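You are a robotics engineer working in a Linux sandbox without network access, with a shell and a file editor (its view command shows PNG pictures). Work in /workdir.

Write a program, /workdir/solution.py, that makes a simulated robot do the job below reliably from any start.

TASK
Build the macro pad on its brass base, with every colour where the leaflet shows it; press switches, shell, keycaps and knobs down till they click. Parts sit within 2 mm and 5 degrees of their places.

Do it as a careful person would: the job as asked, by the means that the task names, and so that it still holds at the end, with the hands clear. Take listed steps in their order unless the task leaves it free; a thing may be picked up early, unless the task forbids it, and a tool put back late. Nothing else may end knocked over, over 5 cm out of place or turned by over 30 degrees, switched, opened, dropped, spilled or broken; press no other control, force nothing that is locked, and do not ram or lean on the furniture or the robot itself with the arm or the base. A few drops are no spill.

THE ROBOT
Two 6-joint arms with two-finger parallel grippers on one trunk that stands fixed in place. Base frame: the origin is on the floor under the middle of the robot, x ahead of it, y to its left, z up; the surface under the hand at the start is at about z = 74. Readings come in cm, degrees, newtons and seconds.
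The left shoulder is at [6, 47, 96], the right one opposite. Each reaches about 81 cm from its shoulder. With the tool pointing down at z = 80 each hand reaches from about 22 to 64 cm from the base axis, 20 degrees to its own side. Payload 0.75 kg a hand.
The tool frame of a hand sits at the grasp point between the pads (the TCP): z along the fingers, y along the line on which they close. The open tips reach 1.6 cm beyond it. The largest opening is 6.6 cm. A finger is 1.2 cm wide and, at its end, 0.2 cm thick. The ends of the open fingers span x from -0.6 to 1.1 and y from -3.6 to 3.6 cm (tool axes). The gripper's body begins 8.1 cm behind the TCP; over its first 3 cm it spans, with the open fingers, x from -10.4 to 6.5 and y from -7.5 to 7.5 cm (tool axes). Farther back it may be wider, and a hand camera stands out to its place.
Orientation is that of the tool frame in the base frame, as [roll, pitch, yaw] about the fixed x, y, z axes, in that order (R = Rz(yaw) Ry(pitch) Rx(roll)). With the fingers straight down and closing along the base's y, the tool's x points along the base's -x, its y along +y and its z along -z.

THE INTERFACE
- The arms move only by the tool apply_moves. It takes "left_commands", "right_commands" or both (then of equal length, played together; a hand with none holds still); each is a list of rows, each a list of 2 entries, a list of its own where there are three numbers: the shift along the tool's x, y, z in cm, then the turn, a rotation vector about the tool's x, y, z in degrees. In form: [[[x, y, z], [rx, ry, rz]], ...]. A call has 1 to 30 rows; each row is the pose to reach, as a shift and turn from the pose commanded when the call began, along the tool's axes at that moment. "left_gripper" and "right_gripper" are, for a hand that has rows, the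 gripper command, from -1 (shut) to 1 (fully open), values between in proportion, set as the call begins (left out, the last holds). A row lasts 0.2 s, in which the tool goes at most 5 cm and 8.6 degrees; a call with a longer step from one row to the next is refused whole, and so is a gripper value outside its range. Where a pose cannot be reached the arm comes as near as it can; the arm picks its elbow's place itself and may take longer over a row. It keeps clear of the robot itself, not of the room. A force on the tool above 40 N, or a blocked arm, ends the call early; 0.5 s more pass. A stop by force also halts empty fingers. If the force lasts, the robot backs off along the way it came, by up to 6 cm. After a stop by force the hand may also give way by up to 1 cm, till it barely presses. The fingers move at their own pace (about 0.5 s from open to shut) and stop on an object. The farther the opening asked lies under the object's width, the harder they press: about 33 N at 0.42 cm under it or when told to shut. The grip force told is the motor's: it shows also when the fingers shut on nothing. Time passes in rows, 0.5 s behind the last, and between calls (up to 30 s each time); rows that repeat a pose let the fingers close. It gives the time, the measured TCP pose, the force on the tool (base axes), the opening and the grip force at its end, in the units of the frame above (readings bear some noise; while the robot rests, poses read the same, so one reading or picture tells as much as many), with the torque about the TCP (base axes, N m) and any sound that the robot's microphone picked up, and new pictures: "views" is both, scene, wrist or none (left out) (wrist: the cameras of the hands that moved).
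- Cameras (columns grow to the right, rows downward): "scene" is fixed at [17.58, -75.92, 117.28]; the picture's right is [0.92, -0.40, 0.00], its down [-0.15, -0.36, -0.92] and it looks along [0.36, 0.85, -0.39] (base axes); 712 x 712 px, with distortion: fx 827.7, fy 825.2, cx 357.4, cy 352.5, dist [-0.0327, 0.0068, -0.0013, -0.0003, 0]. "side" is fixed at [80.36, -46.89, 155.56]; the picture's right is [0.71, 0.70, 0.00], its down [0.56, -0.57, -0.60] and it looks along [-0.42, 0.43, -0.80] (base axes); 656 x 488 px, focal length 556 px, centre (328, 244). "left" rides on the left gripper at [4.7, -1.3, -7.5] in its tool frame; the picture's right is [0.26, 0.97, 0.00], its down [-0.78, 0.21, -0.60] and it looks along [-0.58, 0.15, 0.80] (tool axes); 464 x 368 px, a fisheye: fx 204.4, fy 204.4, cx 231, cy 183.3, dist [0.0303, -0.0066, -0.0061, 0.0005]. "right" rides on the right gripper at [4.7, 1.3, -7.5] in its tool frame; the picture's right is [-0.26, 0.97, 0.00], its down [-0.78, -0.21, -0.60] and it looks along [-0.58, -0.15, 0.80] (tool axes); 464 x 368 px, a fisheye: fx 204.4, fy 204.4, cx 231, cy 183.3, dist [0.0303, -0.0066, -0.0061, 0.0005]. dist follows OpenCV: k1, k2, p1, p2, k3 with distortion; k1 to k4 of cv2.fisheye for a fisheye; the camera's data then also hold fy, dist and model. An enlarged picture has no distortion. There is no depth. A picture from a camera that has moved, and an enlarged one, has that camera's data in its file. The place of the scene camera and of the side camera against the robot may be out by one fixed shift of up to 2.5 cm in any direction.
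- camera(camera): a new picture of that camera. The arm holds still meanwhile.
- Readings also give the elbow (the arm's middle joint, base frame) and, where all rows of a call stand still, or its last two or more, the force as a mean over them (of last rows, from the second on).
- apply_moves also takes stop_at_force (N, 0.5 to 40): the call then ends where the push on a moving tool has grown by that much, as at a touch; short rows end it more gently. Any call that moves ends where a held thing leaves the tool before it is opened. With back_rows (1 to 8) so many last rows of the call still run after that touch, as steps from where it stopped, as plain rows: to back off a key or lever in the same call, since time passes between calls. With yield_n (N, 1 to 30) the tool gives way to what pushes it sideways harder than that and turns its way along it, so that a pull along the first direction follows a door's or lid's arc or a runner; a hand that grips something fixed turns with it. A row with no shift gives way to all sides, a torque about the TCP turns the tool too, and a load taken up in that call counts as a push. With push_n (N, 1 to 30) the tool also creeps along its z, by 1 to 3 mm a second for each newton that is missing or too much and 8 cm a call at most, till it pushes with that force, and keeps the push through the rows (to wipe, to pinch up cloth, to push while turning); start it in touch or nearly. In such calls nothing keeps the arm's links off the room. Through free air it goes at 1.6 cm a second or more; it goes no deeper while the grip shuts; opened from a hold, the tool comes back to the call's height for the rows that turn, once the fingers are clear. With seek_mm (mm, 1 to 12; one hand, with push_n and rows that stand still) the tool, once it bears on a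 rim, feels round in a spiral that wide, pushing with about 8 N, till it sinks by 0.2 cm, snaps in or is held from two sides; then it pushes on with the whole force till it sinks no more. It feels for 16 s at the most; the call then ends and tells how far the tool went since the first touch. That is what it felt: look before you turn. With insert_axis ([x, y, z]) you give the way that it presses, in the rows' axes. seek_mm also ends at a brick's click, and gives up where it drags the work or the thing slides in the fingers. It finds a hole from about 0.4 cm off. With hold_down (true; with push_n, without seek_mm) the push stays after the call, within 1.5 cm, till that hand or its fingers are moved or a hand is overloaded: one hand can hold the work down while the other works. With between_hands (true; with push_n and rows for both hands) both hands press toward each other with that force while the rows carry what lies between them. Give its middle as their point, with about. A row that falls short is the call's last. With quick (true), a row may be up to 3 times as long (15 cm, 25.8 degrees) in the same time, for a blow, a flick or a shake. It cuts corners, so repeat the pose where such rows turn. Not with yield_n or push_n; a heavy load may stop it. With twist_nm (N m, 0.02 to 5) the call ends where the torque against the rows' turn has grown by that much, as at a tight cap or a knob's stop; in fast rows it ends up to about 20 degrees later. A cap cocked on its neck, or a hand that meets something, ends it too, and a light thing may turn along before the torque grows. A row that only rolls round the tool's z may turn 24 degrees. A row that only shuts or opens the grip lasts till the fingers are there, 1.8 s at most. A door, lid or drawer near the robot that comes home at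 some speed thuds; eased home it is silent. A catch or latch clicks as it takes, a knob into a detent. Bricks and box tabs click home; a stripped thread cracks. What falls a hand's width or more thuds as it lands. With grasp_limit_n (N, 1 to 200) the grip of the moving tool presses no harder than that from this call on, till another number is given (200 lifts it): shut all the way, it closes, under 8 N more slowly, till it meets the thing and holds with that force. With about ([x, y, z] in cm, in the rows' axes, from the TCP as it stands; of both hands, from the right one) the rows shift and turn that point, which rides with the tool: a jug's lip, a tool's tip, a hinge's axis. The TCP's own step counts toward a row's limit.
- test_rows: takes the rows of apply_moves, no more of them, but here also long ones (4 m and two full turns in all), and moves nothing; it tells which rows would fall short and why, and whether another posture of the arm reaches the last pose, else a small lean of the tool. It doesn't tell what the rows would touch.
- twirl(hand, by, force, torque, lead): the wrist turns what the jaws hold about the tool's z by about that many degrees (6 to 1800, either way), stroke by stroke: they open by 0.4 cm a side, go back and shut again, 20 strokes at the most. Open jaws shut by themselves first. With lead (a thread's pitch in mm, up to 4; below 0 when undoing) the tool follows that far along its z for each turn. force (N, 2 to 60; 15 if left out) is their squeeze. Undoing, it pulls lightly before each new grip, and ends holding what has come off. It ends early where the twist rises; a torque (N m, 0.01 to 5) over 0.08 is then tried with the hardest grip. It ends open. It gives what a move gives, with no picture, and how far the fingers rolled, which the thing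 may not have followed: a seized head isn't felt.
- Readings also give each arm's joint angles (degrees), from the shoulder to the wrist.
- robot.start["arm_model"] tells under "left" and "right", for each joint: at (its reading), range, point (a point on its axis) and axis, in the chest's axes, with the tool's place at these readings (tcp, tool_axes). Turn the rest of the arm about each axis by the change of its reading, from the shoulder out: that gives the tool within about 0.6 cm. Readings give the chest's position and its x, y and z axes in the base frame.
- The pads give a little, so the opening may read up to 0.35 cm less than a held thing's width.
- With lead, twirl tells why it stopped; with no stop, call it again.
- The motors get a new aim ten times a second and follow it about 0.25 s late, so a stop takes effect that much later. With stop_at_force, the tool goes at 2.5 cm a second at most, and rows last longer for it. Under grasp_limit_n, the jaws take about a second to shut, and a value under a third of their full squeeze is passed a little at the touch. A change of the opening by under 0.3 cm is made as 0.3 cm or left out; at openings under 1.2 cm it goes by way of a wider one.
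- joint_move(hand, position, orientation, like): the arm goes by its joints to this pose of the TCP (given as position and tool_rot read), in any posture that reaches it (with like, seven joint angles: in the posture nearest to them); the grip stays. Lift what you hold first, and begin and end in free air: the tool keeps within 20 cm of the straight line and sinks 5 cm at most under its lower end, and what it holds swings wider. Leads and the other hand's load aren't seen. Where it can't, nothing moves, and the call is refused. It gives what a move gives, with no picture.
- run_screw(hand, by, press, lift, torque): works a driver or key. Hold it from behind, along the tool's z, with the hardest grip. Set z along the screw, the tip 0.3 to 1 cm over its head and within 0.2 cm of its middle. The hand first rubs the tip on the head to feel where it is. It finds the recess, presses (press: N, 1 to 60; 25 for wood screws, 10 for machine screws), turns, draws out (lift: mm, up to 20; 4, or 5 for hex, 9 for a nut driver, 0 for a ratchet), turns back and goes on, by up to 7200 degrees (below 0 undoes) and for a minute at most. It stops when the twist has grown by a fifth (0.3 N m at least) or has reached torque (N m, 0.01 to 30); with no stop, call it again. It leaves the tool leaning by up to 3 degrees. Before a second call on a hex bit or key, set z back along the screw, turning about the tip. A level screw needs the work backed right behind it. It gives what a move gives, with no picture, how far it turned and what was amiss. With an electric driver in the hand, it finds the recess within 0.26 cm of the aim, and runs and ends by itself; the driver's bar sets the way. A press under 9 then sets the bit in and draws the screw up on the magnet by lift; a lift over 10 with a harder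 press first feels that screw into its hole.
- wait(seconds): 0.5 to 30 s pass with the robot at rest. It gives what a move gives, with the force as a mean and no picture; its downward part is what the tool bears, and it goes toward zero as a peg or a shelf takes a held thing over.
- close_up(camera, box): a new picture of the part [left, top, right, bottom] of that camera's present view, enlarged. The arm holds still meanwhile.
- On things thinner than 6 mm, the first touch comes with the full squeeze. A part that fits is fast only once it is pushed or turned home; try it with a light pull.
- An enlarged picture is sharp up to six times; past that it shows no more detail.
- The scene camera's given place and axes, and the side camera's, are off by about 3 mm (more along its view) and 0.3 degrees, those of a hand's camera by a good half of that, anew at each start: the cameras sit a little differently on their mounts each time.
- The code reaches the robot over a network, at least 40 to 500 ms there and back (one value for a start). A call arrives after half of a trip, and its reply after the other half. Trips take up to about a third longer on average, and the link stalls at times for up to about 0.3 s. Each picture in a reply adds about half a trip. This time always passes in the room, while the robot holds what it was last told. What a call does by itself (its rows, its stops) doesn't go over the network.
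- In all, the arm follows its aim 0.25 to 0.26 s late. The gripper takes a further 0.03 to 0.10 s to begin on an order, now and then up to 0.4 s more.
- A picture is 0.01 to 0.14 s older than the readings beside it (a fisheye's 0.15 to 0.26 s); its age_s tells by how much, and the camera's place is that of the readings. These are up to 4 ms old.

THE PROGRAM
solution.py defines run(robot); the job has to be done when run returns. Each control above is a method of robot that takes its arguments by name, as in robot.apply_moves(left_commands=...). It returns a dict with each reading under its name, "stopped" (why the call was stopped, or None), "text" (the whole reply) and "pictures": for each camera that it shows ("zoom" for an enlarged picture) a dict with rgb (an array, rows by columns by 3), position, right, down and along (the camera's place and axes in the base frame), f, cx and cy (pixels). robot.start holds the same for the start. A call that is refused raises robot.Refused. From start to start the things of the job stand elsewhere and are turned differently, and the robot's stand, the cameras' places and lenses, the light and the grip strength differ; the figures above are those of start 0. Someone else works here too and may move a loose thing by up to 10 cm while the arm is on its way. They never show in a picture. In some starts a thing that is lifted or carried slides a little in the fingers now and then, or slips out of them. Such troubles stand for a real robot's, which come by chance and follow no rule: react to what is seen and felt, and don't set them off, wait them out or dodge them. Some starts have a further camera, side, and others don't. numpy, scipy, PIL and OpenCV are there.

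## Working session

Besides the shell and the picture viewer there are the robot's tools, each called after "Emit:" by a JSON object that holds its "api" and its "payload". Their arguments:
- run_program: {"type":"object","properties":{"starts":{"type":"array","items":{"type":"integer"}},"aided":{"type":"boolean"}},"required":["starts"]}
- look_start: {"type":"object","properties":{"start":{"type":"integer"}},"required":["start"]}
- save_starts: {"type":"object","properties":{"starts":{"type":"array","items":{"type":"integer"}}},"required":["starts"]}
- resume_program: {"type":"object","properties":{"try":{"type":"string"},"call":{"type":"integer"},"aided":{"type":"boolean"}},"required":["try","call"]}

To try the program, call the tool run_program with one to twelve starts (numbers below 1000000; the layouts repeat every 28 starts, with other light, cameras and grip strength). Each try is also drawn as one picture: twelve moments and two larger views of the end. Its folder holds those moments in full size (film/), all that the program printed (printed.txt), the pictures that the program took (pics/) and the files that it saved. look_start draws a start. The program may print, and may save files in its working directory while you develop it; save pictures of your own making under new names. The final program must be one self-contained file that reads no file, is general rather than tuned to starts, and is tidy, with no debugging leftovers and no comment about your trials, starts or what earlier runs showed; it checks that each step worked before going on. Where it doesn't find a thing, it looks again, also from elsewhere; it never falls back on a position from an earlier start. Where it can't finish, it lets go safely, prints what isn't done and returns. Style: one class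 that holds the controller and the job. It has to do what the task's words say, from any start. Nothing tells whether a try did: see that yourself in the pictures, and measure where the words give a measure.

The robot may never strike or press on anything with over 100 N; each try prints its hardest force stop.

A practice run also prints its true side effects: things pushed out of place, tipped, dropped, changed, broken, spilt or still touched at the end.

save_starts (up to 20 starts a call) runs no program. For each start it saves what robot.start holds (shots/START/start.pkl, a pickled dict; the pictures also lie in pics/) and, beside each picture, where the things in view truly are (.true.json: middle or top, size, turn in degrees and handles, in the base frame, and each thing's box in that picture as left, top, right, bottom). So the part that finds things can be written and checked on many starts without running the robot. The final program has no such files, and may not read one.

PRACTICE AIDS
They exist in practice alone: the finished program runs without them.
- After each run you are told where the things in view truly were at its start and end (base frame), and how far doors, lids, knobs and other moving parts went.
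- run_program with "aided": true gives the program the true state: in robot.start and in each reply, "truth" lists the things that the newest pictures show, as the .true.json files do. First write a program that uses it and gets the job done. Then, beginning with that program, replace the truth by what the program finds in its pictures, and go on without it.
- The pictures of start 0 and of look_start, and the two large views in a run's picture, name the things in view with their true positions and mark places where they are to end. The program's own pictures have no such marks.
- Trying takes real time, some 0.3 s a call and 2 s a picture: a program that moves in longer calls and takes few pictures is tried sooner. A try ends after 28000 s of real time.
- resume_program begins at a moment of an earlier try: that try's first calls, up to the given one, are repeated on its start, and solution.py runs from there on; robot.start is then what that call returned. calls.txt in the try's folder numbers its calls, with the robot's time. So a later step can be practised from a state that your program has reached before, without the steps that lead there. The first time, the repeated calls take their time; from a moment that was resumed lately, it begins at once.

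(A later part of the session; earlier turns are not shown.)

```bash
cd /workdir; ls; cat build.sh; wc -l src/*
```

```text
__pycache__
build.sh
dev
last.sh
lg.sh
mont.py
pics
runs
shots
solution.py
src
src_033b
src_034
src_035
src_037
src_043
src_050
start0
tmp
vv.sh
#!/bin/bash
# build.sh [extra files] -> solution.py
cd /workdir; for f in src/[0-4]*.py; do cat $f | sed -e :a -e '/^\n*$/{$d;N;ba' -e '}'; echo; echo; done > solution.py; cat "$@" >> solution.py; python3 -m py_compile solution.py
   10 src/00_head.py
  184 src/10_geometry.py
  144 src/20_parts.py
  288 src/30_vision.py
   74 src/35_arm.py
 1044 src/40_builder.py
    2 src/50_run.py
 1746 total
```

```bash
cd /workdir; cat src/00_head.py src/10_geometry.py src/20_parts.py
```

```text
"""Builds the macro pad on its brass base."""
from types import SimpleNamespace

import cv2
import numpy as np
from scipy.spatial import ConvexHull
from scipy.spatial.transform import Rotation

PIXEL_CENTRE = 0.5

# ---------------------------------------------------------------- frames

def frame(p=(0, 0, 0), turn=(0, 0, 0)):
    """Rigid transform from a place (cm) and a rotation vector (degrees)."""
    T = np.eye(4)
    T[:3, :3] = Rotation.from_rotvec(turn, degrees=True).as_matrix()
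    T[:3, 3] = p
    return T


def inv(T):
    out = np.eye(4)
    out[:3, :3] = T[:3, :3].T
    out[:3, 3] = -T[:3, :3].T @ T[:3, 3]
    return out


def apply(T, points):
    return np.asarray(points, float) @ T[:3, :3].T + T[:3, 3]


def turn_of(T):
    return Rotation.from_matrix(T[:3, :3]).as_rotvec(degrees=True)


def yaw_of(T):
    return np.degrees(np.arctan2(T[1, 0], T[0, 0]))


def tilt_of(T):
    return np.degrees(np.arccos(np.clip(T[2, 2], -1, 1)))


def wrap(angle):
    return (angle + 180) % 360 - 180


def shifted(T, by):
    return frame(by) @ T


def levelled(T, z):
    return frame((*T[:2, 3], z), (0, 0, yaw_of(T)))


def apart(a, b):
    """Distance between two places, seen from above."""
    return np.hypot(a[0] - b[0], a[1] - b[1])


def unit(v):
    return v / (np.linalg.norm(v, axis=-1, keepdims=True) + 1e-12)


# ---------------------------------------------------------------- shapes
# A shape is a set of convex solids, which hide what lies behind them, and of
# points along its edges. An edge point is a row of: place, direction, the
# normals of the two faces that meet there, 1 for a crease or 0 for an edge
# that shows in outline only, and the length of edge that the point stands for.

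def shape(*pieces):
    return SimpleNamespace(edges=np.vstack([np.zeros((0, 14))] + [p.edges for p in pieces]),
                           solids=[s for p in pieces for s in p.solids])


def edge_points(a, b, n1, n2, crease, step):
    length = np.linalg.norm(b - a)
    if length < 1e-4:
        return np.zeros((0, 14))
    n = max(1, int(np.ceil(length / step - 0.013)))
    places = a + np.outer((np.arange(n) + 0.5) / n, b - a)
    return np.hstack([places, np.tile(np.r_[(b - a) / length, n1, n2, crease, length / n], (n, 1))])


def solid(points):
    points = np.asarray(points, float)
    planes = np.unique(np.round(ConvexHull(points).equations, 4), axis=0)
    middle = (points.min(0) + points.max(0)) / 2
    hull = SimpleNamespace(planes=planes, middle=middle, radius=np.linalg.norm(points - middle, axis=1).max())
    return SimpleNamespace(edges=np.zeros((0, 14)), solids=[hull])


def block(xs, ys, zs):
    return solid([(x, y, z) for x in xs for y in ys for z in zs])


def outline(z, hx, hy, r, at=(0, 0)):
    """Corners of a rounded rectangle; with r = hx = hy it is a circle."""
    angles = np.radians(np.linspace(0, 90, 7))
    quarters = [np.c_[sx * (hx - r) + r * np.cos(angles + k * np.pi / 2),
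                      sy * (hy - r) + r * np.sin(angles + k * np.pi / 2)]
                for k, (sx, sy) in enumerate([(1, 1), (-1, 1), (-1, -1), (1, -1)])]
    flat = np.vstack(quarters) + at
    return np.c_[flat, np.full(len(flat), z)]


def body(rings, creases, sharp=0, step=0.1, hides=True):
    """Convex body through anticlockwise rings of corners, from the lowest ring to the highest."""
    rings = np.array(rings, float)
    rings = rings[:, np.linalg.norm(np.roll(rings, -1, 1) - rings, axis=2).max(0) > 1e-4]
    ahead = np.roll(rings, -1, 1)
    sides = unit(np.cross(ahead[1:] - rings[:-1], rings[1:] - ahead[:-1]))
    cap = np.tile([0, 0, 1.0], (1, rings.shape[1], 1))
    faces = np.concatenate([-cap, sides, cap])
    rows = []
    for k, crease in enumerate(creases):
        for i in range(rings.shape[1]):
            rows.append(edge_points(rings[k, i], ahead[k, i], faces[k, i], faces[k + 1, i], crease, step))
            if k:
                rows.append(edge_points(rings[k - 1, i], rings[k, i], faces[k, i - 1], faces[k, i], sharp, step))
    return SimpleNamespace(edges=np.vstack(rows), solids=solid(rings.reshape(-1, 3)).solids if hides else [])


def loft(levels, at=(0, 0), step=0.1, hides=True):
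    """Convex body through level outlines, each (z, half x, half y, corner radius, crease)."""
    return body([outline(*level[:4], at) for level in levels], [level[4] for level in levels], 0, step, hides)


def slab(z0, z1, hx, hy, r, at=(0, 0), step=0.1, foot=1, hides=True):
    return loft([(z0, hx, hy, r, foot), (z1, hx, hy, r, 1)], at, step, hides)


def drawn(corners, step=0.1):
    """Closed line on a face that looks up: the rim of a hole or a printed mark."""
    corners, up = np.asarray(corners, float), np.array([0, 0, 1.0])
    rows = [edge_points(a, b, up, up, 1, step) for a, b in zip(corners, np.roll(corners, -1, 0))]
    return SimpleNamespace(edges=np.vstack(rows), solids=[])


def moved(form, T):
    edges = form.edges.copy()
    edges[:, :3] = apply(T, edges[:, :3])
    for k in (3, 6, 9):
        edges[:, k:k + 3] = edges[:, k:k + 3] @ T[:3, :3].T
    return SimpleNamespace(edges=edges, solids=[
        SimpleNamespace(planes=s.planes @ inv(T), middle=apply(T, s.middle), radius=s.radius) for s in form.solids])


def grown(form, by):
    """The solids of a shape, each made larger all round."""
    return SimpleNamespace(edges=form.edges, solids=[
        SimpleNamespace(planes=s.planes - (0, 0, 0, by), middle=s.middle, radius=s.radius + 2 * by) for s in form.solids])


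def hidden(form, eye, points):
    """Which points the solids of a shape hide from an eye, all in the shape's frame."""
    out = np.zeros(len(points), bool)
    rays = points - eye
    length = np.linalg.norm(rays, axis=1)
    rays = rays / length[:, None]
    for s in form.solids:
        reach = s.middle - eye
        near = np.flatnonzero(~out & (reach @ reach - (rays @ reach) ** 2 < s.radius ** 2))
        if len(near):
            slope = rays[near] @ s.planes[:, :3].T
            cross = -(s.planes[:, :3] @ eye + s.planes[:, 3] + 0.006) / np.where(np.abs(slope) < 1e-9, 1e-9, slope)
            enter = np.where(slope < 0, cross, 0).max(1)
            leave = np.minimum(np.where(slope >= 0, cross, np.inf).min(1), length[near])
            out[near[enter < leave]] = True
    return out


def clearance(form, points):
    """About how far the nearest of the points lies outside the solids of a shape."""
    return min((points @ s.planes[:, :3].T + s.planes[:, 3]).max(1).min() for s in form.solids)


def doubt_of(shift, turn):
    """Covariance of a pose that may be off by about these amounts (cm, degrees) along and about its own axes."""
    return np.diag(np.r_[np.broadcast_to(shift, 3), np.broadcast_to(turn, 3)] ** 2.0)


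def lever(T):
    """How a small shift and turn of a frame that stands at T show in the frame around it."""
    out = np.zeros((6, 6))
    out[:3, :3] = out[3:, 3:] = T[:3, :3]
    out[:3, 3:] = np.radians(np.cross(np.eye(3), T[:3, 3])) @ T[:3, :3]
    return out


def change_of(T):
    return np.r_[T[:3, 3], turn_of(T)]


# ---------------------------------------------------------------- the hand and the parts

def finger_shape(opening):
    """Both fingers in the tool frame: two wedges, and blocks for their knuckles."""
    pieces = []
    for side in (1, -1):
        rings = []
        for z, x0, x1, y0, y1 in ((-3.48, -1.92, 1.84, 0.5, 2.41), (1.52, -0.11, 0.88, 0.007, 0.195)):
            ya, yb = sorted([side * (opening / 2 + y0), side * (opening / 2 + y1)])
            rings.append([(x0, ya, z), (x1, ya, z), (x1, yb, z), (x0, yb, z)])
        pieces.append(body(rings, [0, 1], sharp=1))
        knuckle = ((0.6, -3.2), (2.0, -3.2), (3.2, -4.9), (3.3, -6.3), (2.3, -7.3), (0.6, -7.3))
        pieces.append(solid([(x, side * (opening / 2 + y), z) for x, z in knuckle for y in (0.48, 2.7)]))
        pieces.append(block((-3.2, 2.0), (side * (opening / 2 + 0.48), side * (opening / 2 + 2.7)), (-8, -3.4)))
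    return shape(*pieces, block((-10.4, 2.0), (-7.5, 7.5), (-11, -7.9)))



# A part's own frame has z up from its underside. On the pad, x runs from the keys to the knobs.
PITCH = 1.905
SLOTS = [-6.4 + PITCH * k for k in range(5)]
SHAFTS = [3.9, 6.7]
PINS = [(-8.0, -1.2), (8.0, -1.2)]
FINE = 0.05


def ring(z, r, at=(0, 0), step=0.1):
    return drawn(outline(z, r, r, r, at), step)


def post(levels, at=(0, 0), step=0.1):
    """Round body through levels of (z, radius, crease)."""
    return loft([(z, r, r, r, crease) for z, r, crease in levels], at, step)


def fourfold(z, corners):
    """Printed mark made of a quarter's corners, repeated round the middle."""
    turns = [(1, 0), (0, 1), (-1, 0), (0, -1)]
    return drawn([(c * x - s * y, s * x + c * y, z) for c, s in turns for x, y in corners], FINE)


def base_shape():
    posts = [(x, y) for x in (-8, 8) for y in (-1.2, 1.2)] + [(0, -1.4), (0, 1.4)]
    return shape(loft([(0.16, 9.1, 2.6, 0.45, 1), (1.04, 9.1, 2.6, 0.45, 0), (1.09, 9.05, 2.55, 0.4, 1)]),
                 *[post([(1.09, 0.41, 1), (1.5, 0.41, 1)], at) for at in posts],
                 *[post([(1.5, 0.19, 0), (1.97, 0.19, 0), (2.3, 0.04, 0)], at) for at in PINS])


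def board_shape():
    return shape(slab(0, 0.16, 8.6, 2.1, 0.3, foot=0),
                 *[ring(0.16, r, at) for at in PINS for r in (0.22, 0.373)],
                 *[ring(0.16, 0.22, (x, 0)) for x in SLOTS],
                 *[slab(0.16, 0.76, 0.58, 0.58, 0.02, (x, 0)) for x in SHAFTS],
                 *[post([(0.76, 0.305, 0), (2.17, 0.305, 0), (2.35, 0.2, 1)], (x, 0)) for x in SHAFTS])


def plate_shape():
    return shape(slab(0.35, 0.5, 8.6, 2.1, 0.3, foot=0), block((-8.5, 8.5), (-2, 2), (0.02, 0.35)),
                 *[ring(0.5, 0.22, at) for at in PINS],
                 *[drawn(outline(0.5, 0.71, 0.71, 0.01, (x, 0))) for x in SLOTS + SHAFTS])


def shell_shape():
    return shape(slab(0, 1.6, 9.1, 2.6, 0.45), drawn(outline(1.6, 4.81, 1.02, 0.02, (SLOTS[2], 0))),
                 *[ring(1.6, 0.44, (x, 0)) for x in SHAFTS])


def switch_shape():
    return shape(post([(-0.3, 0.112, 1), (-0.19, 0.18, 0), (0, 0.18, 1)], step=FINE),
                 loft([(0, 0.6, 0.6, 0.05, 1), (0.2, 0.69, 0.69, 0.05, 0), (0.5, 0.69, 0.69, 0.05, 0)], step=FINE),
                 slab(0.5, 0.61, 0.78, 0.78, 0.02, step=FINE),
                 loft([(0.61, 0.697, 0.697, 0.09, 1), (1.125, 0.643, 0.643, 0.11, 1), (1.18, 0.53, 0.53, 0.06, 0)],
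                      step=FINE),
                 slab(1.18, 1.52, 0.194, 0.056, 0.01, step=FINE, foot=0),
                 slab(1.18, 1.52, 0.056, 0.194, 0.01, step=FINE, foot=0),
                 drawn(outline(1.18, 0.331, 0.331, 0.01), FINE))


def keycap_shape(colour):
    top = 1.175
    mark = {"red": ring(top, 0.35, step=FINE),
            "yellow": fourfold(top, [(0.46, 0), (0.11, 0.11)]),
            "green": fourfold(top, [(0.41, -0.1), (0.41, 0.1), (0.1, 0.1)]),
            "blue": fourfold(top, [(0.41, 0)]),
            "grey": fourfold(top, [(0.295, 0.295)])}[colour]
    levels = [(0, 0.904, 0.904, 0.08, 1), (0.522, 0.884, 0.884, 0.09, 0), (1.1, 0.755, 0.755, 0.21, 0),
              (top, 0.653, 0.653, 0.17, 0)]
    hollow = moved(shape(drawn(outline(0, 0.775, 0.775, 0.06), FINE), ring(-0.12, 0.288, step=FINE)), DOWN)
    return shape(loft(levels, step=FINE, hides=False), mark, hollow,
                 solid(np.vstack([outline(max(z, 0.12), hx, hy, r) for z, hx, hy, r, _ in levels])))


def knob_shape():
    return shape(post([(0, 0.942, 1), (1.4, 0.942, 1), (1.49, 0.851, 1)], step=FINE),
                 moved(ring(0, 0.302, step=FINE), DOWN))


def tray_shape(hx, hy, *rails):
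    """A floor with a rim round it and rails on it."""
    rims = [block((s * hx, s * (hx - 0.3)), (-hy, hy), (0, 1.4)) for s in (1, -1)]
    rims += [block((-hx, hx), (s * hy, s * (hy - 0.3)), (0, 1.4)) for s in (1, -1)]
    return shape(slab(0, 1.4, hx, hy, 0.6, step=0.3, hides=False), block((-hx, hx), (-hy, hy), (0, 0.4)), *rims, *rails)


# Each colour as the logarithms of red and blue over green, and of its brightness over the table's.
TONES = {"teal": (-0.83, 0.01, -0.3), "orange": (0.53, -0.59, 0), "purple": (0.37, 0.68, -0.2), "pink": (0.43, 0.21, 0),
         "white": (0, 0, 0.05), "red": (0.68, 0, 0), "yellow": (0.09, -0.79, 0.1), "green": (-0.53, -0.35, -0.2),
         "blue": (-0.24, 0.46, 0), "grey": (0, 0.03, -0.2), "gold": (0.13, -0.42, -0.1), "silver": (0, 0, -0.1),
         "brass": (0.24, -0.77, -0.15), "cream": (0.03, -0.03, 0.15), "black": (0, 0, -0.9)}

# half: half its length and width; corner: their radius; face: height of the outline that shows from above;
# rest: how high above the table it usually lies; period: the turn after which it looks the same;
# good: the least score that a fit of its shape must have; tips: height of the fingertips that hold it;
# squeeze: their force; seat: its height on the base; entry: how far above that it starts to mate;
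# free: how near to its seat it must slide unforced; button: where a fingertip presses it till it clicks.
KINDS = {name: dict(zip("half corner face rest period good tips squeeze seat entry free button".split(), row))
         for name, *row in [
    ("base", (9.1, 2.6), 0.45, 1.0, 0.0, 360, 0.5, 0.5, 200, 0.0, 0.0, 0.0, None),
    ("case tray", (11.75, 12.75), 0.6, 1.2, 0.0, 180, 0.5, 0.75, 200, 0.0, 0.0, 0.0, None),
    ("key tray", (11.75, 8.75), 0.6, 1.2, 0.0, 180, 0.55, 0.75, 200, 0.0, 0.0, 0.0, None),
    ("board", (8.6, 2.1), 0.3, 0.2, 1.2, 360, 0.55, -0.3, 200, 1.5, 0.9, 0.25, None),
    ("plate", (8.6, 2.1), 0.3, 0.5, 1.2, 360, 0.6, 0.05, 200, 1.66, 0.85, 0.2, None),
    ("switch", (0.78, 0.78), 0.1, 0.7, 1.2, 90, 0.3, 0.38, 30, 1.66, 0.8, 0.3, (0, 0, 1.52)),
    ("shell", (9.1, 2.6), 0.45, 1.5, 1.2, 360, 0.6, 0.65, 200, 1.1, 2.1, 0.45, (0, -1.8, 1.6)),
    ("keycap", (0.9, 0.9), 0.1, 0.5, 0.4, 90, 0.5, 0.22, 20, 2.76, 0.7, 0.25, (0, 0, 1.17)),
    ("knob", (0.95, 0.95), 0.95, 1.0, 0.4, 0, 0.42, 0.55, 200, 2.88, 1.0, 0.3, (0, 0, 1.5))]}


def things_of_the_job():
    """The base, the two trays, and then the parts in the leaflet's order, each at its place along the base."""
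    switches = zip(("teal", "orange", "purple", "pink", "white"), SLOTS)
    keycaps = zip(("red", "yellow", "green", "blue", "grey"), SLOTS)
    rails = [slab(0.4, 1.2, 0.275, 11.8, 0.01, (x, 0), step=0.3, foot=0) for x in (-5, 5)]
    rows = [("brass", "base", base_shape(), 0),
            ("black", "case tray", tray_shape(11.75, 12.75, *rails), 0),
            ("black", "key tray", tray_shape(11.75, 8.75, block((-9.9, 9.9), (4.4, 5.6), (0, 1.2))), 0),
            ("green", "board", board_shape(), 0), ("silver", "plate", plate_shape(), 0),
            *[(colour, "switch", switch_shape(), x) for colour, x in switches], ("cream", "shell", shell_shape(), 0),
            *[(colour, "keycap", keycap_shape(colour), x) for colour, x in keycaps],
            *[(colour, "knob", knob_shape(), x) for colour, x in zip(("gold", "silver"), SHAFTS)]]
    return [SimpleNamespace(name=f"{colour} {kind}", colour=colour, kind=kind, form=form, pose=None, known=False,
                            small=KINDS[kind]["half"][0] < 2, top=form.edges[:, 2].max(), home=None, clicked=False,
                            place=frame((x, 0, KINDS[kind]["seat"])), **KINDS[kind])
            for colour, kind, form, x in rows]
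```

```bash
cd /workdir; cat src/30_vision.py src/35_arm.py
```

```text
# ---------------------------------------------------------------- pictures

def view_of(picture):
    """A picture with its camera's place and the colour slopes that edges are sought in."""
    T = np.eye(4)
    T[:3, :3] = Rotation.from_matrix(np.array([picture[k] for k in ("right", "down", "along")]).T).as_matrix()
    T[:3, 3] = picture["position"]
    rgb = np.ascontiguousarray(picture["rgb"], np.uint8)
    return SimpleNamespace(rgb=rgb, T=T, f=np.array([picture["f"], picture.get("fy", picture["f"])], float),
                           c=np.array([picture["cx"], picture["cy"]], float) - PIXEL_CENTRE,
                           model=picture.get("model"), dist=picture.get("dist"), slopes=None)


def halved(view):
    rows, columns = (n // 2 for n in view.rgb.shape[:2])
    rgb = cv2.resize(view.rgb[:2 * rows, :2 * columns], (columns, rows), interpolation=cv2.INTER_AREA)
    return SimpleNamespace(**{**vars(view), "rgb": rgb, "f": view.f / 2, "c": (view.c - 0.5) / 2, "slopes": None})


def project(view, points):
    """Pixels of points given in the camera's own frame."""
    x, y, z = np.moveaxis(points, -1, 0)
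    if view.model == "fisheye":
        rho = np.hypot(x, y) + 1e-9
        theta = np.arctan2(rho, z)
        scale = np.minimum(theta, 1.4)
        scale = theta * (1 + sum(k * scale ** (2 * i + 2) for i, k in enumerate(view.dist))) / rho
        x, y = x * scale, y * scale
    else:
        z = np.maximum(z, 1e-3)
        x, y = x / z, y / z
        if view.model == "radial":
            k1, k2, p1, p2, k3 = view.dist
            r = np.minimum(x * x + y * y, 1.0)
            s = 1 + k1 * r + k2 * r ** 2 + k3 * r ** 3
            x, y = x * s + 2 * p1 * x * y + p2 * (r + 2 * x * x), y * s + p1 * (r + 2 * y * y) + 2 * p2 * x * y
    return np.stack([x, y], -1) * view.f + view.c


def in_picture(view, pixels, margin=4):
    rows, columns = view.rgb.shape[:2]
    inside = (pixels > margin).all(-1) & (pixels < np.array([columns, rows]) - 1 - margin).all(-1)
    if view.model == "fisheye":
        inside &= np.linalg.norm(pixels - view.c, axis=-1) < columns * 0.475
    return inside


def sample(image, pixels):
    pixels = pixels.astype(np.float32)
    return cv2.remap(image, pixels[..., 0], pixels[..., 1], cv2.INTER_LINEAR, borderMode=cv2.BORDER_REPLICATE)


def slopes_of(view):
    if view.slopes is None:
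        light = cv2.GaussianBlur(view.rgb.astype(np.float32), (0, 0), 0.9)
        level = np.sqrt(light + 6)
        grey = level.mean(2, keepdims=True)
        level = grey + 1.6 * (level - grey)
        view.slopes = [cv2.Sobel(level, cv2.CV_32F, *d, ksize=3) / 8 for d in ((1, 0), (0, 1))]
    return view.slopes


def seen_edges(view, form, pose, others, gap=4.0):
    """Edge points of a shape that a view should show, about `gap` pixels apart.

    Gives their rows in form.edges, pixels, picture normals, how they move along
    these normals as the shape shifts and turns (cm, degrees), and their weights.
    """
    to_camera = inv(view.T) @ pose
    eye = inv(to_camera)[:3, 3]
    e = form.edges
    look = unit(eye - e[:, :3])
    a, b = (look * e[:, 6:9]).sum(1), (look * e[:, 9:12]).sum(1)
    rows = np.flatnonzero((a * b < 0) | ((e[:, 12] > 0) & (np.minimum(a, b) > 0.05)))
    rows = rows[in_picture(view, project(view, apply(to_camera, e[rows, :3])))]
    places = e[rows, :3]
    pixels = project(view, apply(to_camera, places))
    shift = np.stack([project(view, apply(to_camera, places + 0.01 * d)) - pixels for d in np.eye(3)], -1) / 0.01
    along = np.einsum("nij,nj->ni", shift, e[rows, 3:6])
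    length = np.linalg.norm(along, axis=1) * e[rows, 13]
    keep = np.diff(np.floor(np.cumsum(np.r_[0, length]) / gap)) > 0
    keep[keep] = ~hidden(form, eye, places[keep])
    for other, other_pose in others:
        T = inv(other_pose) @ pose
        keep[keep] = ~hidden(other, apply(T, eye), apply(T, places[keep]))
    normal = unit(along[keep])[:, ::-1] * [1, -1]
    move = np.einsum("ni,nij->nj", normal, shift[keep])
    move = np.hstack([move, np.radians(np.cross(places[keep], move))])
    return SimpleNamespace(rows=rows[keep], pixels=pixels[keep], normal=normal, move=move,
                           weight=np.clip(length[keep] / gap, 1, 2))


def edge_peaks(view, points, reach, most=6):
    """The likeliest picture edges across each point: their offsets in pixels and strengths (0 to 1)."""
    offsets = np.arange(-reach - 1, reach + 2)
    along = points.normal[:, ::-1] * [-1, 1]
    line = points.pixels[:, None] + offsets[None, :, None] * points.normal[:, None]
    gx, gy = (sum(sample(g, line + k * along[:, None]) for k in (-1.5, 0, 1.5)) / 3 for g in slopes_of(view))
    nx, ny = points.normal[:, 0, None, None], points.normal[:, 1, None, None]
    across = np.sqrt(((gx * nx + gy * ny) ** 2).mean(2))
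    askew = ((gx * ny - gy * nx) ** 2).mean(2)[:, 1:-1]
    left, mid, right = across[:, :-2], across[:, 1:-1], across[:, 2:]
    strength = (0.75 * mid ** 2 / (mid ** 2 + 0.13 ** 2) + 0.25 * mid / (mid + 0.6)) \
        * np.exp(-askew / (mid ** 2 + 1e-6) / 0.25) * ((mid > left) & (mid >= right))
    strength *= in_picture(view, line[:, 1:-1], 1)
    place = offsets[1:-1] + np.clip(0.5 * (right - left) / (2 * mid - left - right + 1e-9), -0.5, 0.5)
    best = np.argsort(-strength, 1)[:, :most]
    return np.take_along_axis(place, best, 1), np.take_along_axis(strength, best, 1)


def best_shift(move, weight, place, strength, root, rng):
    """Small change of pose that lays most edge points on picture edges, by narrowing random search.

    The change is root @ u, with u expected to be about normal.
    """
    gain = move @ root
    spread = np.sqrt((gain ** 2).sum(1))
    reach = int(np.abs(place).max()) + 2
    grid = np.arange(-reach, reach + 0.25, 0.5, dtype=np.float32)
    gaps = (grid[None, None] - place[:, :, None].astype(np.float32)) ** 2
    first = np.arange(len(move)) * len(grid)
    pool = np.zeros((1, gain.shape[1]))
    blur = max(1.0, float(np.median(spread)) * 0.35)
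    size = 1.2
    for level in range(9):
        table = (strength[:, :, None].astype(np.float32) * np.exp(gaps / (-2 * blur ** 2))).max(1)
        table[:, [0, -1]] = 0
        table = (table - table.mean(1, keepdims=True) * 0.5) * weight[:, None]
        count = 1500 if level == 0 else 500
        noise = rng.normal(size=(count, gain.shape[1]))
        if level:
            stiff = np.eye(gain.shape[1]) / size ** 2 + gain.T @ gain / (len(gain) * blur ** 2) * 3
            noise = noise @ np.linalg.cholesky(np.linalg.inv(stiff)).T
        tries = np.vstack([pool, pool[rng.integers(len(pool), size=count)] + noise * (1 if level else size)])
        cell = np.clip(((tries @ gain.T + reach) * 2 + 0.5).astype(np.int32), 0, len(grid) - 1)
        score = table.ravel()[cell + first].sum(1) / weight.sum() - 0.004 * (tries ** 2).sum(1)
        pool = tries[np.argsort(-score)[:max(4, 40 - 6 * level)]]
        blur, size = max(1.0, blur * 0.7), size * 0.85
    return root @ pool[0]


def fit(views, form, pose, doubt, others=(), seed=0):
    """Pose of a shape that best lays its edges on those in the views.

    `doubt` is the covariance of the first guess, as a shift and turn in the shape's
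    own frame. Gives the pose, its covariance, the share of the edge points that
    found an edge (`score`), and how many more did than would by chance (`evidence`).
    """
    rng, guess = np.random.default_rng(seed), pose
    root = np.linalg.cholesky(doubt)
    belief = np.linalg.inv(doubt)
    for narrow in (1.0, 0.3, 0.1, 0.0, 0.0):
        seen = [(v, seen_edges(v, form, pose, others)) for v in views]
        seen = [(v, s) for v, s in seen if len(s.rows)]
        if sum(len(s.rows) for _, s in seen) < 12:
            return SimpleNamespace(pose=guess, doubt=doubt, score=0.0, evidence=0.0)
        spreads = [narrow * np.median(np.linalg.norm(s.move @ root, axis=1)) for _, s in seen]
        if 0 < narrow < 1 and max(spreads) < 1.5:
            continue
        for k, (view, points) in enumerate(seen):
            while spreads[k] > 20 and len(points.rows) > 30:
                view, spreads[k] = halved(view), spreads[k] / 2
                points = seen_edges(view, form, pose, others)
            seen[k] = view, points
        seen = [(v, s) for v, s in seen if len(s.rows)]
        move = np.vstack([s.move for _, s in seen])
        weight = np.concatenate([s.weight for _, s in seen])
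        back = inv(pose) @ guess
        mean = np.r_[back[:3, 3], turn_of(back)]
        reach = int(np.clip(3 * max(spreads) + 4, 4, 64))
        peaks = [edge_peaks(v, s, reach, 9 if reach > 20 else 4) for v, s in seen]
        place, strength = (np.vstack(p) for p in zip(*peaks))
        change = np.zeros(6)
        if narrow:
            few = slice(None, None, 1 + len(move) // 300)
            change = best_shift(move[few], weight[few], place[few], strength[few], root * narrow, rng)
        for blur in (1.5, 1.2, 1.0, 0.8, 0.8, 0.8):
            miss = place - (move @ change)[:, None]
            like = strength * np.exp(-0.5 * (miss / blur) ** 2)
            share = like / (like.sum(1, keepdims=True) + 0.15)
            pull = share.sum(1) * weight * min(1.0, 60 / weight.sum()) / 0.7 ** 2
            aim = (share * place).sum(1) / (share.sum(1) + 1e-9)
            info = belief + (move.T * pull) @ move
            change = np.linalg.solve(info, belief @ mean + move.T @ (pull * aim))
        pose = pose @ frame(change[:3], change[3:])
    found = (strength * np.exp(-0.5 * ((place - (move @ change)[:, None]) / 1.2) ** 2)).max(1)
    return SimpleNamespace(pose=pose, doubt=np.linalg.inv(info), score=found @ weight / weight.sum(),
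                           evidence=(found - 0.25) @ weight)


def fit_anyhow(views, thing, middle, ray, others):
    """The best fit of a small thing that lies at any tilt and yaw, with its middle near a point of a line of sight."""
    doubt = doubt_of(0.25, 6)
    doubt[:3, :3] += 0.3 * np.outer(unit(ray), unit(ray))
    fits = []
    for tilt in np.linspace(0, 180, 8):
        for yaw in range(0, 360 if tilt % 180 else thing.period or 1, 18):
            pose = frame(middle, (0, 0, yaw)) @ frame(turn=(0, tilt, 0)) @ frame((0, 0, -thing.top / 2))
            own = lever(inv(pose) @ frame(middle))
            fits.append(fit(views, thing.form, pose, own @ doubt @ own.T, others))
    return max(fits, key=lambda found: found.evidence)


def tone_of(rgb):
    light = np.log(rgb.astype(np.float32) + 12)
    return np.stack([light[..., 0] - light[..., 1], light[..., 2] - light[..., 1], light.max(-1)], -1)


def likeness(tone, colour):
    """How nearly tones, measured against the table's, match a colour or a deeper shade of it (0 to 1)."""
    want = np.array(TONES[colour])
    depth = np.clip(tone[..., :2] @ want[:2] / (want[:2] @ want[:2] + 0.02), 1, 1.5)[..., None]
    hue = ((tone[..., :2] - depth * want[:2]) ** 2).sum(-1) / (0.13 + 0.25 * np.hypot(*want[:2])) ** 2
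    return np.exp(-0.5 * (hue + ((tone[..., 2] - want[2]) / 0.45) ** 2))


def shown(view, points, others):
    """Pixels of points in the room, and which of them the view shows."""
    pixels = project(view, apply(inv(view.T), points))
    seen = in_picture(view, pixels, 2)
    for form, pose in others:
        seen[seen] = ~hidden(form, apply(inv(pose), view.T[:3, 3]), apply(inv(pose), points[seen]))
    return pixels, seen


def level_grid(middle, reach, cell):
    steps = np.arange(-int(reach / cell), int(reach / cell) + 1) * cell
    return np.stack(np.meshgrid(steps, steps, [0]), -1)[:, :, 0] + middle


def table_tone(view, middle, others):
    """Tone of the bare table round a point: most of what lies there is grey, and the table is the lighter part."""
    pixels, seen = shown(view, level_grid(middle, 22, 0.5), others)
    tone = tone_of(sample(view.rgb, pixels)[seen])
    return np.r_[np.median(tone[:, :2], 0), np.percentile(tone[:, 2], 75)]


def sightings(view, thing, middle, white, others, most=4, within=18):
    """Scores and level poses of the likeliest places of a thing round a point of the table, by outline and colour."""
    size = np.hypot(*thing.half)
    cell = np.clip(size / 35, 0.13, 0.35)
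    grid = level_grid(middle + (0, 0, thing.rest + thing.face), within + size, cell)
    pixels, seen = shown(view, grid, others)
    plan = sample(cv2.GaussianBlur(view.rgb.astype(np.float32), (0, 0), 0.3 + 2 * cell), pixels)
    seen = cv2.erode(seen.astype(np.float32), np.ones((5, 5)))
    gx, gy = (cv2.Sobel(np.sqrt(plan + 6), cv2.CV_32F, *d, ksize=3) / 8 for d in ((1, 0), (0, 1)))
    power = (gx ** 2 + gy ** 2).mean(2) + 0.25 ** 2
    layers = [seen * layer for layer in ((gx ** 2 - gy ** 2).mean(2) / power, (2 * gx * gy).mean(2) / power,
                                         likeness(tone_of(plan) - white, thing.colour))]
    rim = drawn(outline(0, *thing.half, thing.corner), cell / 2).edges
    reach = int(size / cell) + 3
    best, yaws = np.zeros(seen.shape), np.zeros(seen.shape)
    for yaw in np.arange(0, min(max(thing.period, 1), 180), np.degrees(2 * cell / size)):
        turn = frame(turn=(0, 0, yaw))
        cells = np.round(apply(turn, rim[:, :3])[:, :2] / cell).astype(np.int32) + reach
        twice = 2 * (np.arctan2(rim[:, 4], rim[:, 3]) + np.radians(yaw + 90))
        masks = np.zeros((3, 2 * reach + 1, 2 * reach + 1), np.float32)
        np.add.at(masks[0], (cells[:, 1], cells[:, 0]), np.cos(twice) / len(rim))
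        np.add.at(masks[1], (cells[:, 1], cells[:, 0]), np.sin(twice) / len(rim))
        cv2.fillConvexPoly(masks[2], cv2.convexHull(cells), 1)
        masks[2] /= masks[2].sum()
        across, aslant, colour = (cv2.filter2D(layer.astype(np.float32), -1, mask, borderType=cv2.BORDER_CONSTANT)
                                  for layer, mask in zip(layers, masks))
        blob = (colour - cv2.GaussianBlur(colour, (0, 0), 2 * size / cell)).clip(0) * thing.small
        score = (cv2.GaussianBlur(across + aslant, (0, 0), 0.7) + 0.5 * blob) * colour
        yaws[score > best] = yaw
        best = np.maximum(best, score)
    found = []
    while len(found) < most and best.max() > max([0.1] + [score / 2.5 for score, _ in found]):
        k = np.unravel_index(best.argmax(), best.shape)
        found.append((best[k], frame(grid[k] - (0, 0, thing.face), (0, 0, yaws[k]))))
        best[np.linalg.norm(grid - grid[k], axis=2) < 1.5 * min(thing.half)] = 0
    return found


def colour_seen(views, thing, pose, white, others, colours):
    """Which of some colours a thing has, judged where it doesn't glare."""
    pixels = []
    for view in views:
        mask = np.zeros(view.rgb.shape[:2], np.uint8)
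        rim = seen_edges(view, thing.form, pose, others).pixels
        if len(rim) > 2:
            cv2.fillConvexPoly(mask, cv2.convexHull(rim.astype(np.int32)), 1)
            pixels.append(view.rgb[cv2.erode(mask, np.ones((7, 7))) > 0])
    pixels = np.vstack(pixels)
    weight = np.where(pixels.max(1) < 235, 1, 0.05)
    hue = (weight @ tone_of(pixels) / (weight.sum() + 1e-9) - white)[:2]
    return min(colours, key=lambda colour: np.linalg.norm(hue - 0.8 * np.array(TONES[colour][:2])))
# ---------------------------------------------------------------- arms

JOINTS = [0, 1, 3, 4, 5, 6]
DOWN = frame(turn=(180, 0, 0))


def tool_of(reading, hand):
    T = frame(reading[hand + "_position"])
    T[:3, :3] = Rotation.from_euler("xyz", reading[hand + "_tool_rot"], degrees=True).as_matrix()
    return T


def chain_of(start, hand):
    model = start["arm_model"][hand]
    chest = np.array(start["chest position"])
    tool = frame(chest + model["tcp"])
    tool[:3, :3] = Rotation.from_matrix(np.array(model["tool_axes"]).T).as_matrix()
    at, limits, points, axes = (np.array(model[key], float)[JOINTS] for key in ("at", "range", "point", "axis"))
    axes = unit(axes)
    return SimpleNamespace(at=at, limits=limits, points=points + chest, axes=axes, tool=tool,
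                           skews=np.cross(np.eye(3), axes[:, None]))


def forward(chain, joints):
    """Tool pose, and how it shifts (cm) and turns (degrees) for a degree of each joint."""
    T, axes, points = np.eye(4), [], []
    for axis, point, skew, angle in zip(chain.axes, chain.points, chain.skews, np.radians(joints - chain.at)):
        axes.append(T[:3, :3] @ axis)
        points.append(apply(T, point))
        link = np.eye(4)
        link[:3, :3] += np.sin(angle) * skew + (1 - np.cos(angle)) * skew @ skew
        link[:3, 3] = point - link[:3, :3] @ point
        T = T @ link
    T = T @ chain.tool
    return T, np.hstack([np.radians(np.cross(axes, T[:3, 3] - points)), axes]).T


def gap(T, goal):
    """Shift and turn from one pose to another, in the base's axes."""
    return np.r_[goal[:3, 3] - T[:3, 3], turn_of(goal @ inv(T))]


def backward(chain, goal, joints):
    """Joint angles near the given ones that reach a pose, or None."""
    for _ in range(25):
        T, rates = forward(chain, joints)
        miss = gap(T, goal)
        if np.abs(miss).max() < 1e-4:
            return joints
        step = np.linalg.solve(rates.T @ rates + 1e-7 * np.eye(6), rates.T @ miss)
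        joints = joints + step * min(1.0, 20 / np.abs(step).max())
    return None


def step_without(joint, rates, miss):
    """The step of all joints but one that best makes up a miss."""
    return np.insert(np.linalg.lstsq(np.delete(rates, joint, 1), miss, rcond=None)[0], joint, 0)


def between(T, goal, share):
    way = gap(T, goal) * share
    out = frame(turn=way[3:]) @ T
    out[:3, 3] = T[:3, 3] + way[:3]
    return out


def steps_for(T, goal, length, angle):
    way = gap(T, goal)
    return int(np.ceil(max(np.linalg.norm(way[:3]) / length, np.linalg.norm(way[3:]) / angle, 0.5)))


def rows_for(start, poses):
    """Poses as rows of a move: shifts and turns along the axes of the pose that it starts from."""
    return [change_of(inv(start) @ T).reshape(2, 3).tolist() for T in poses]
```

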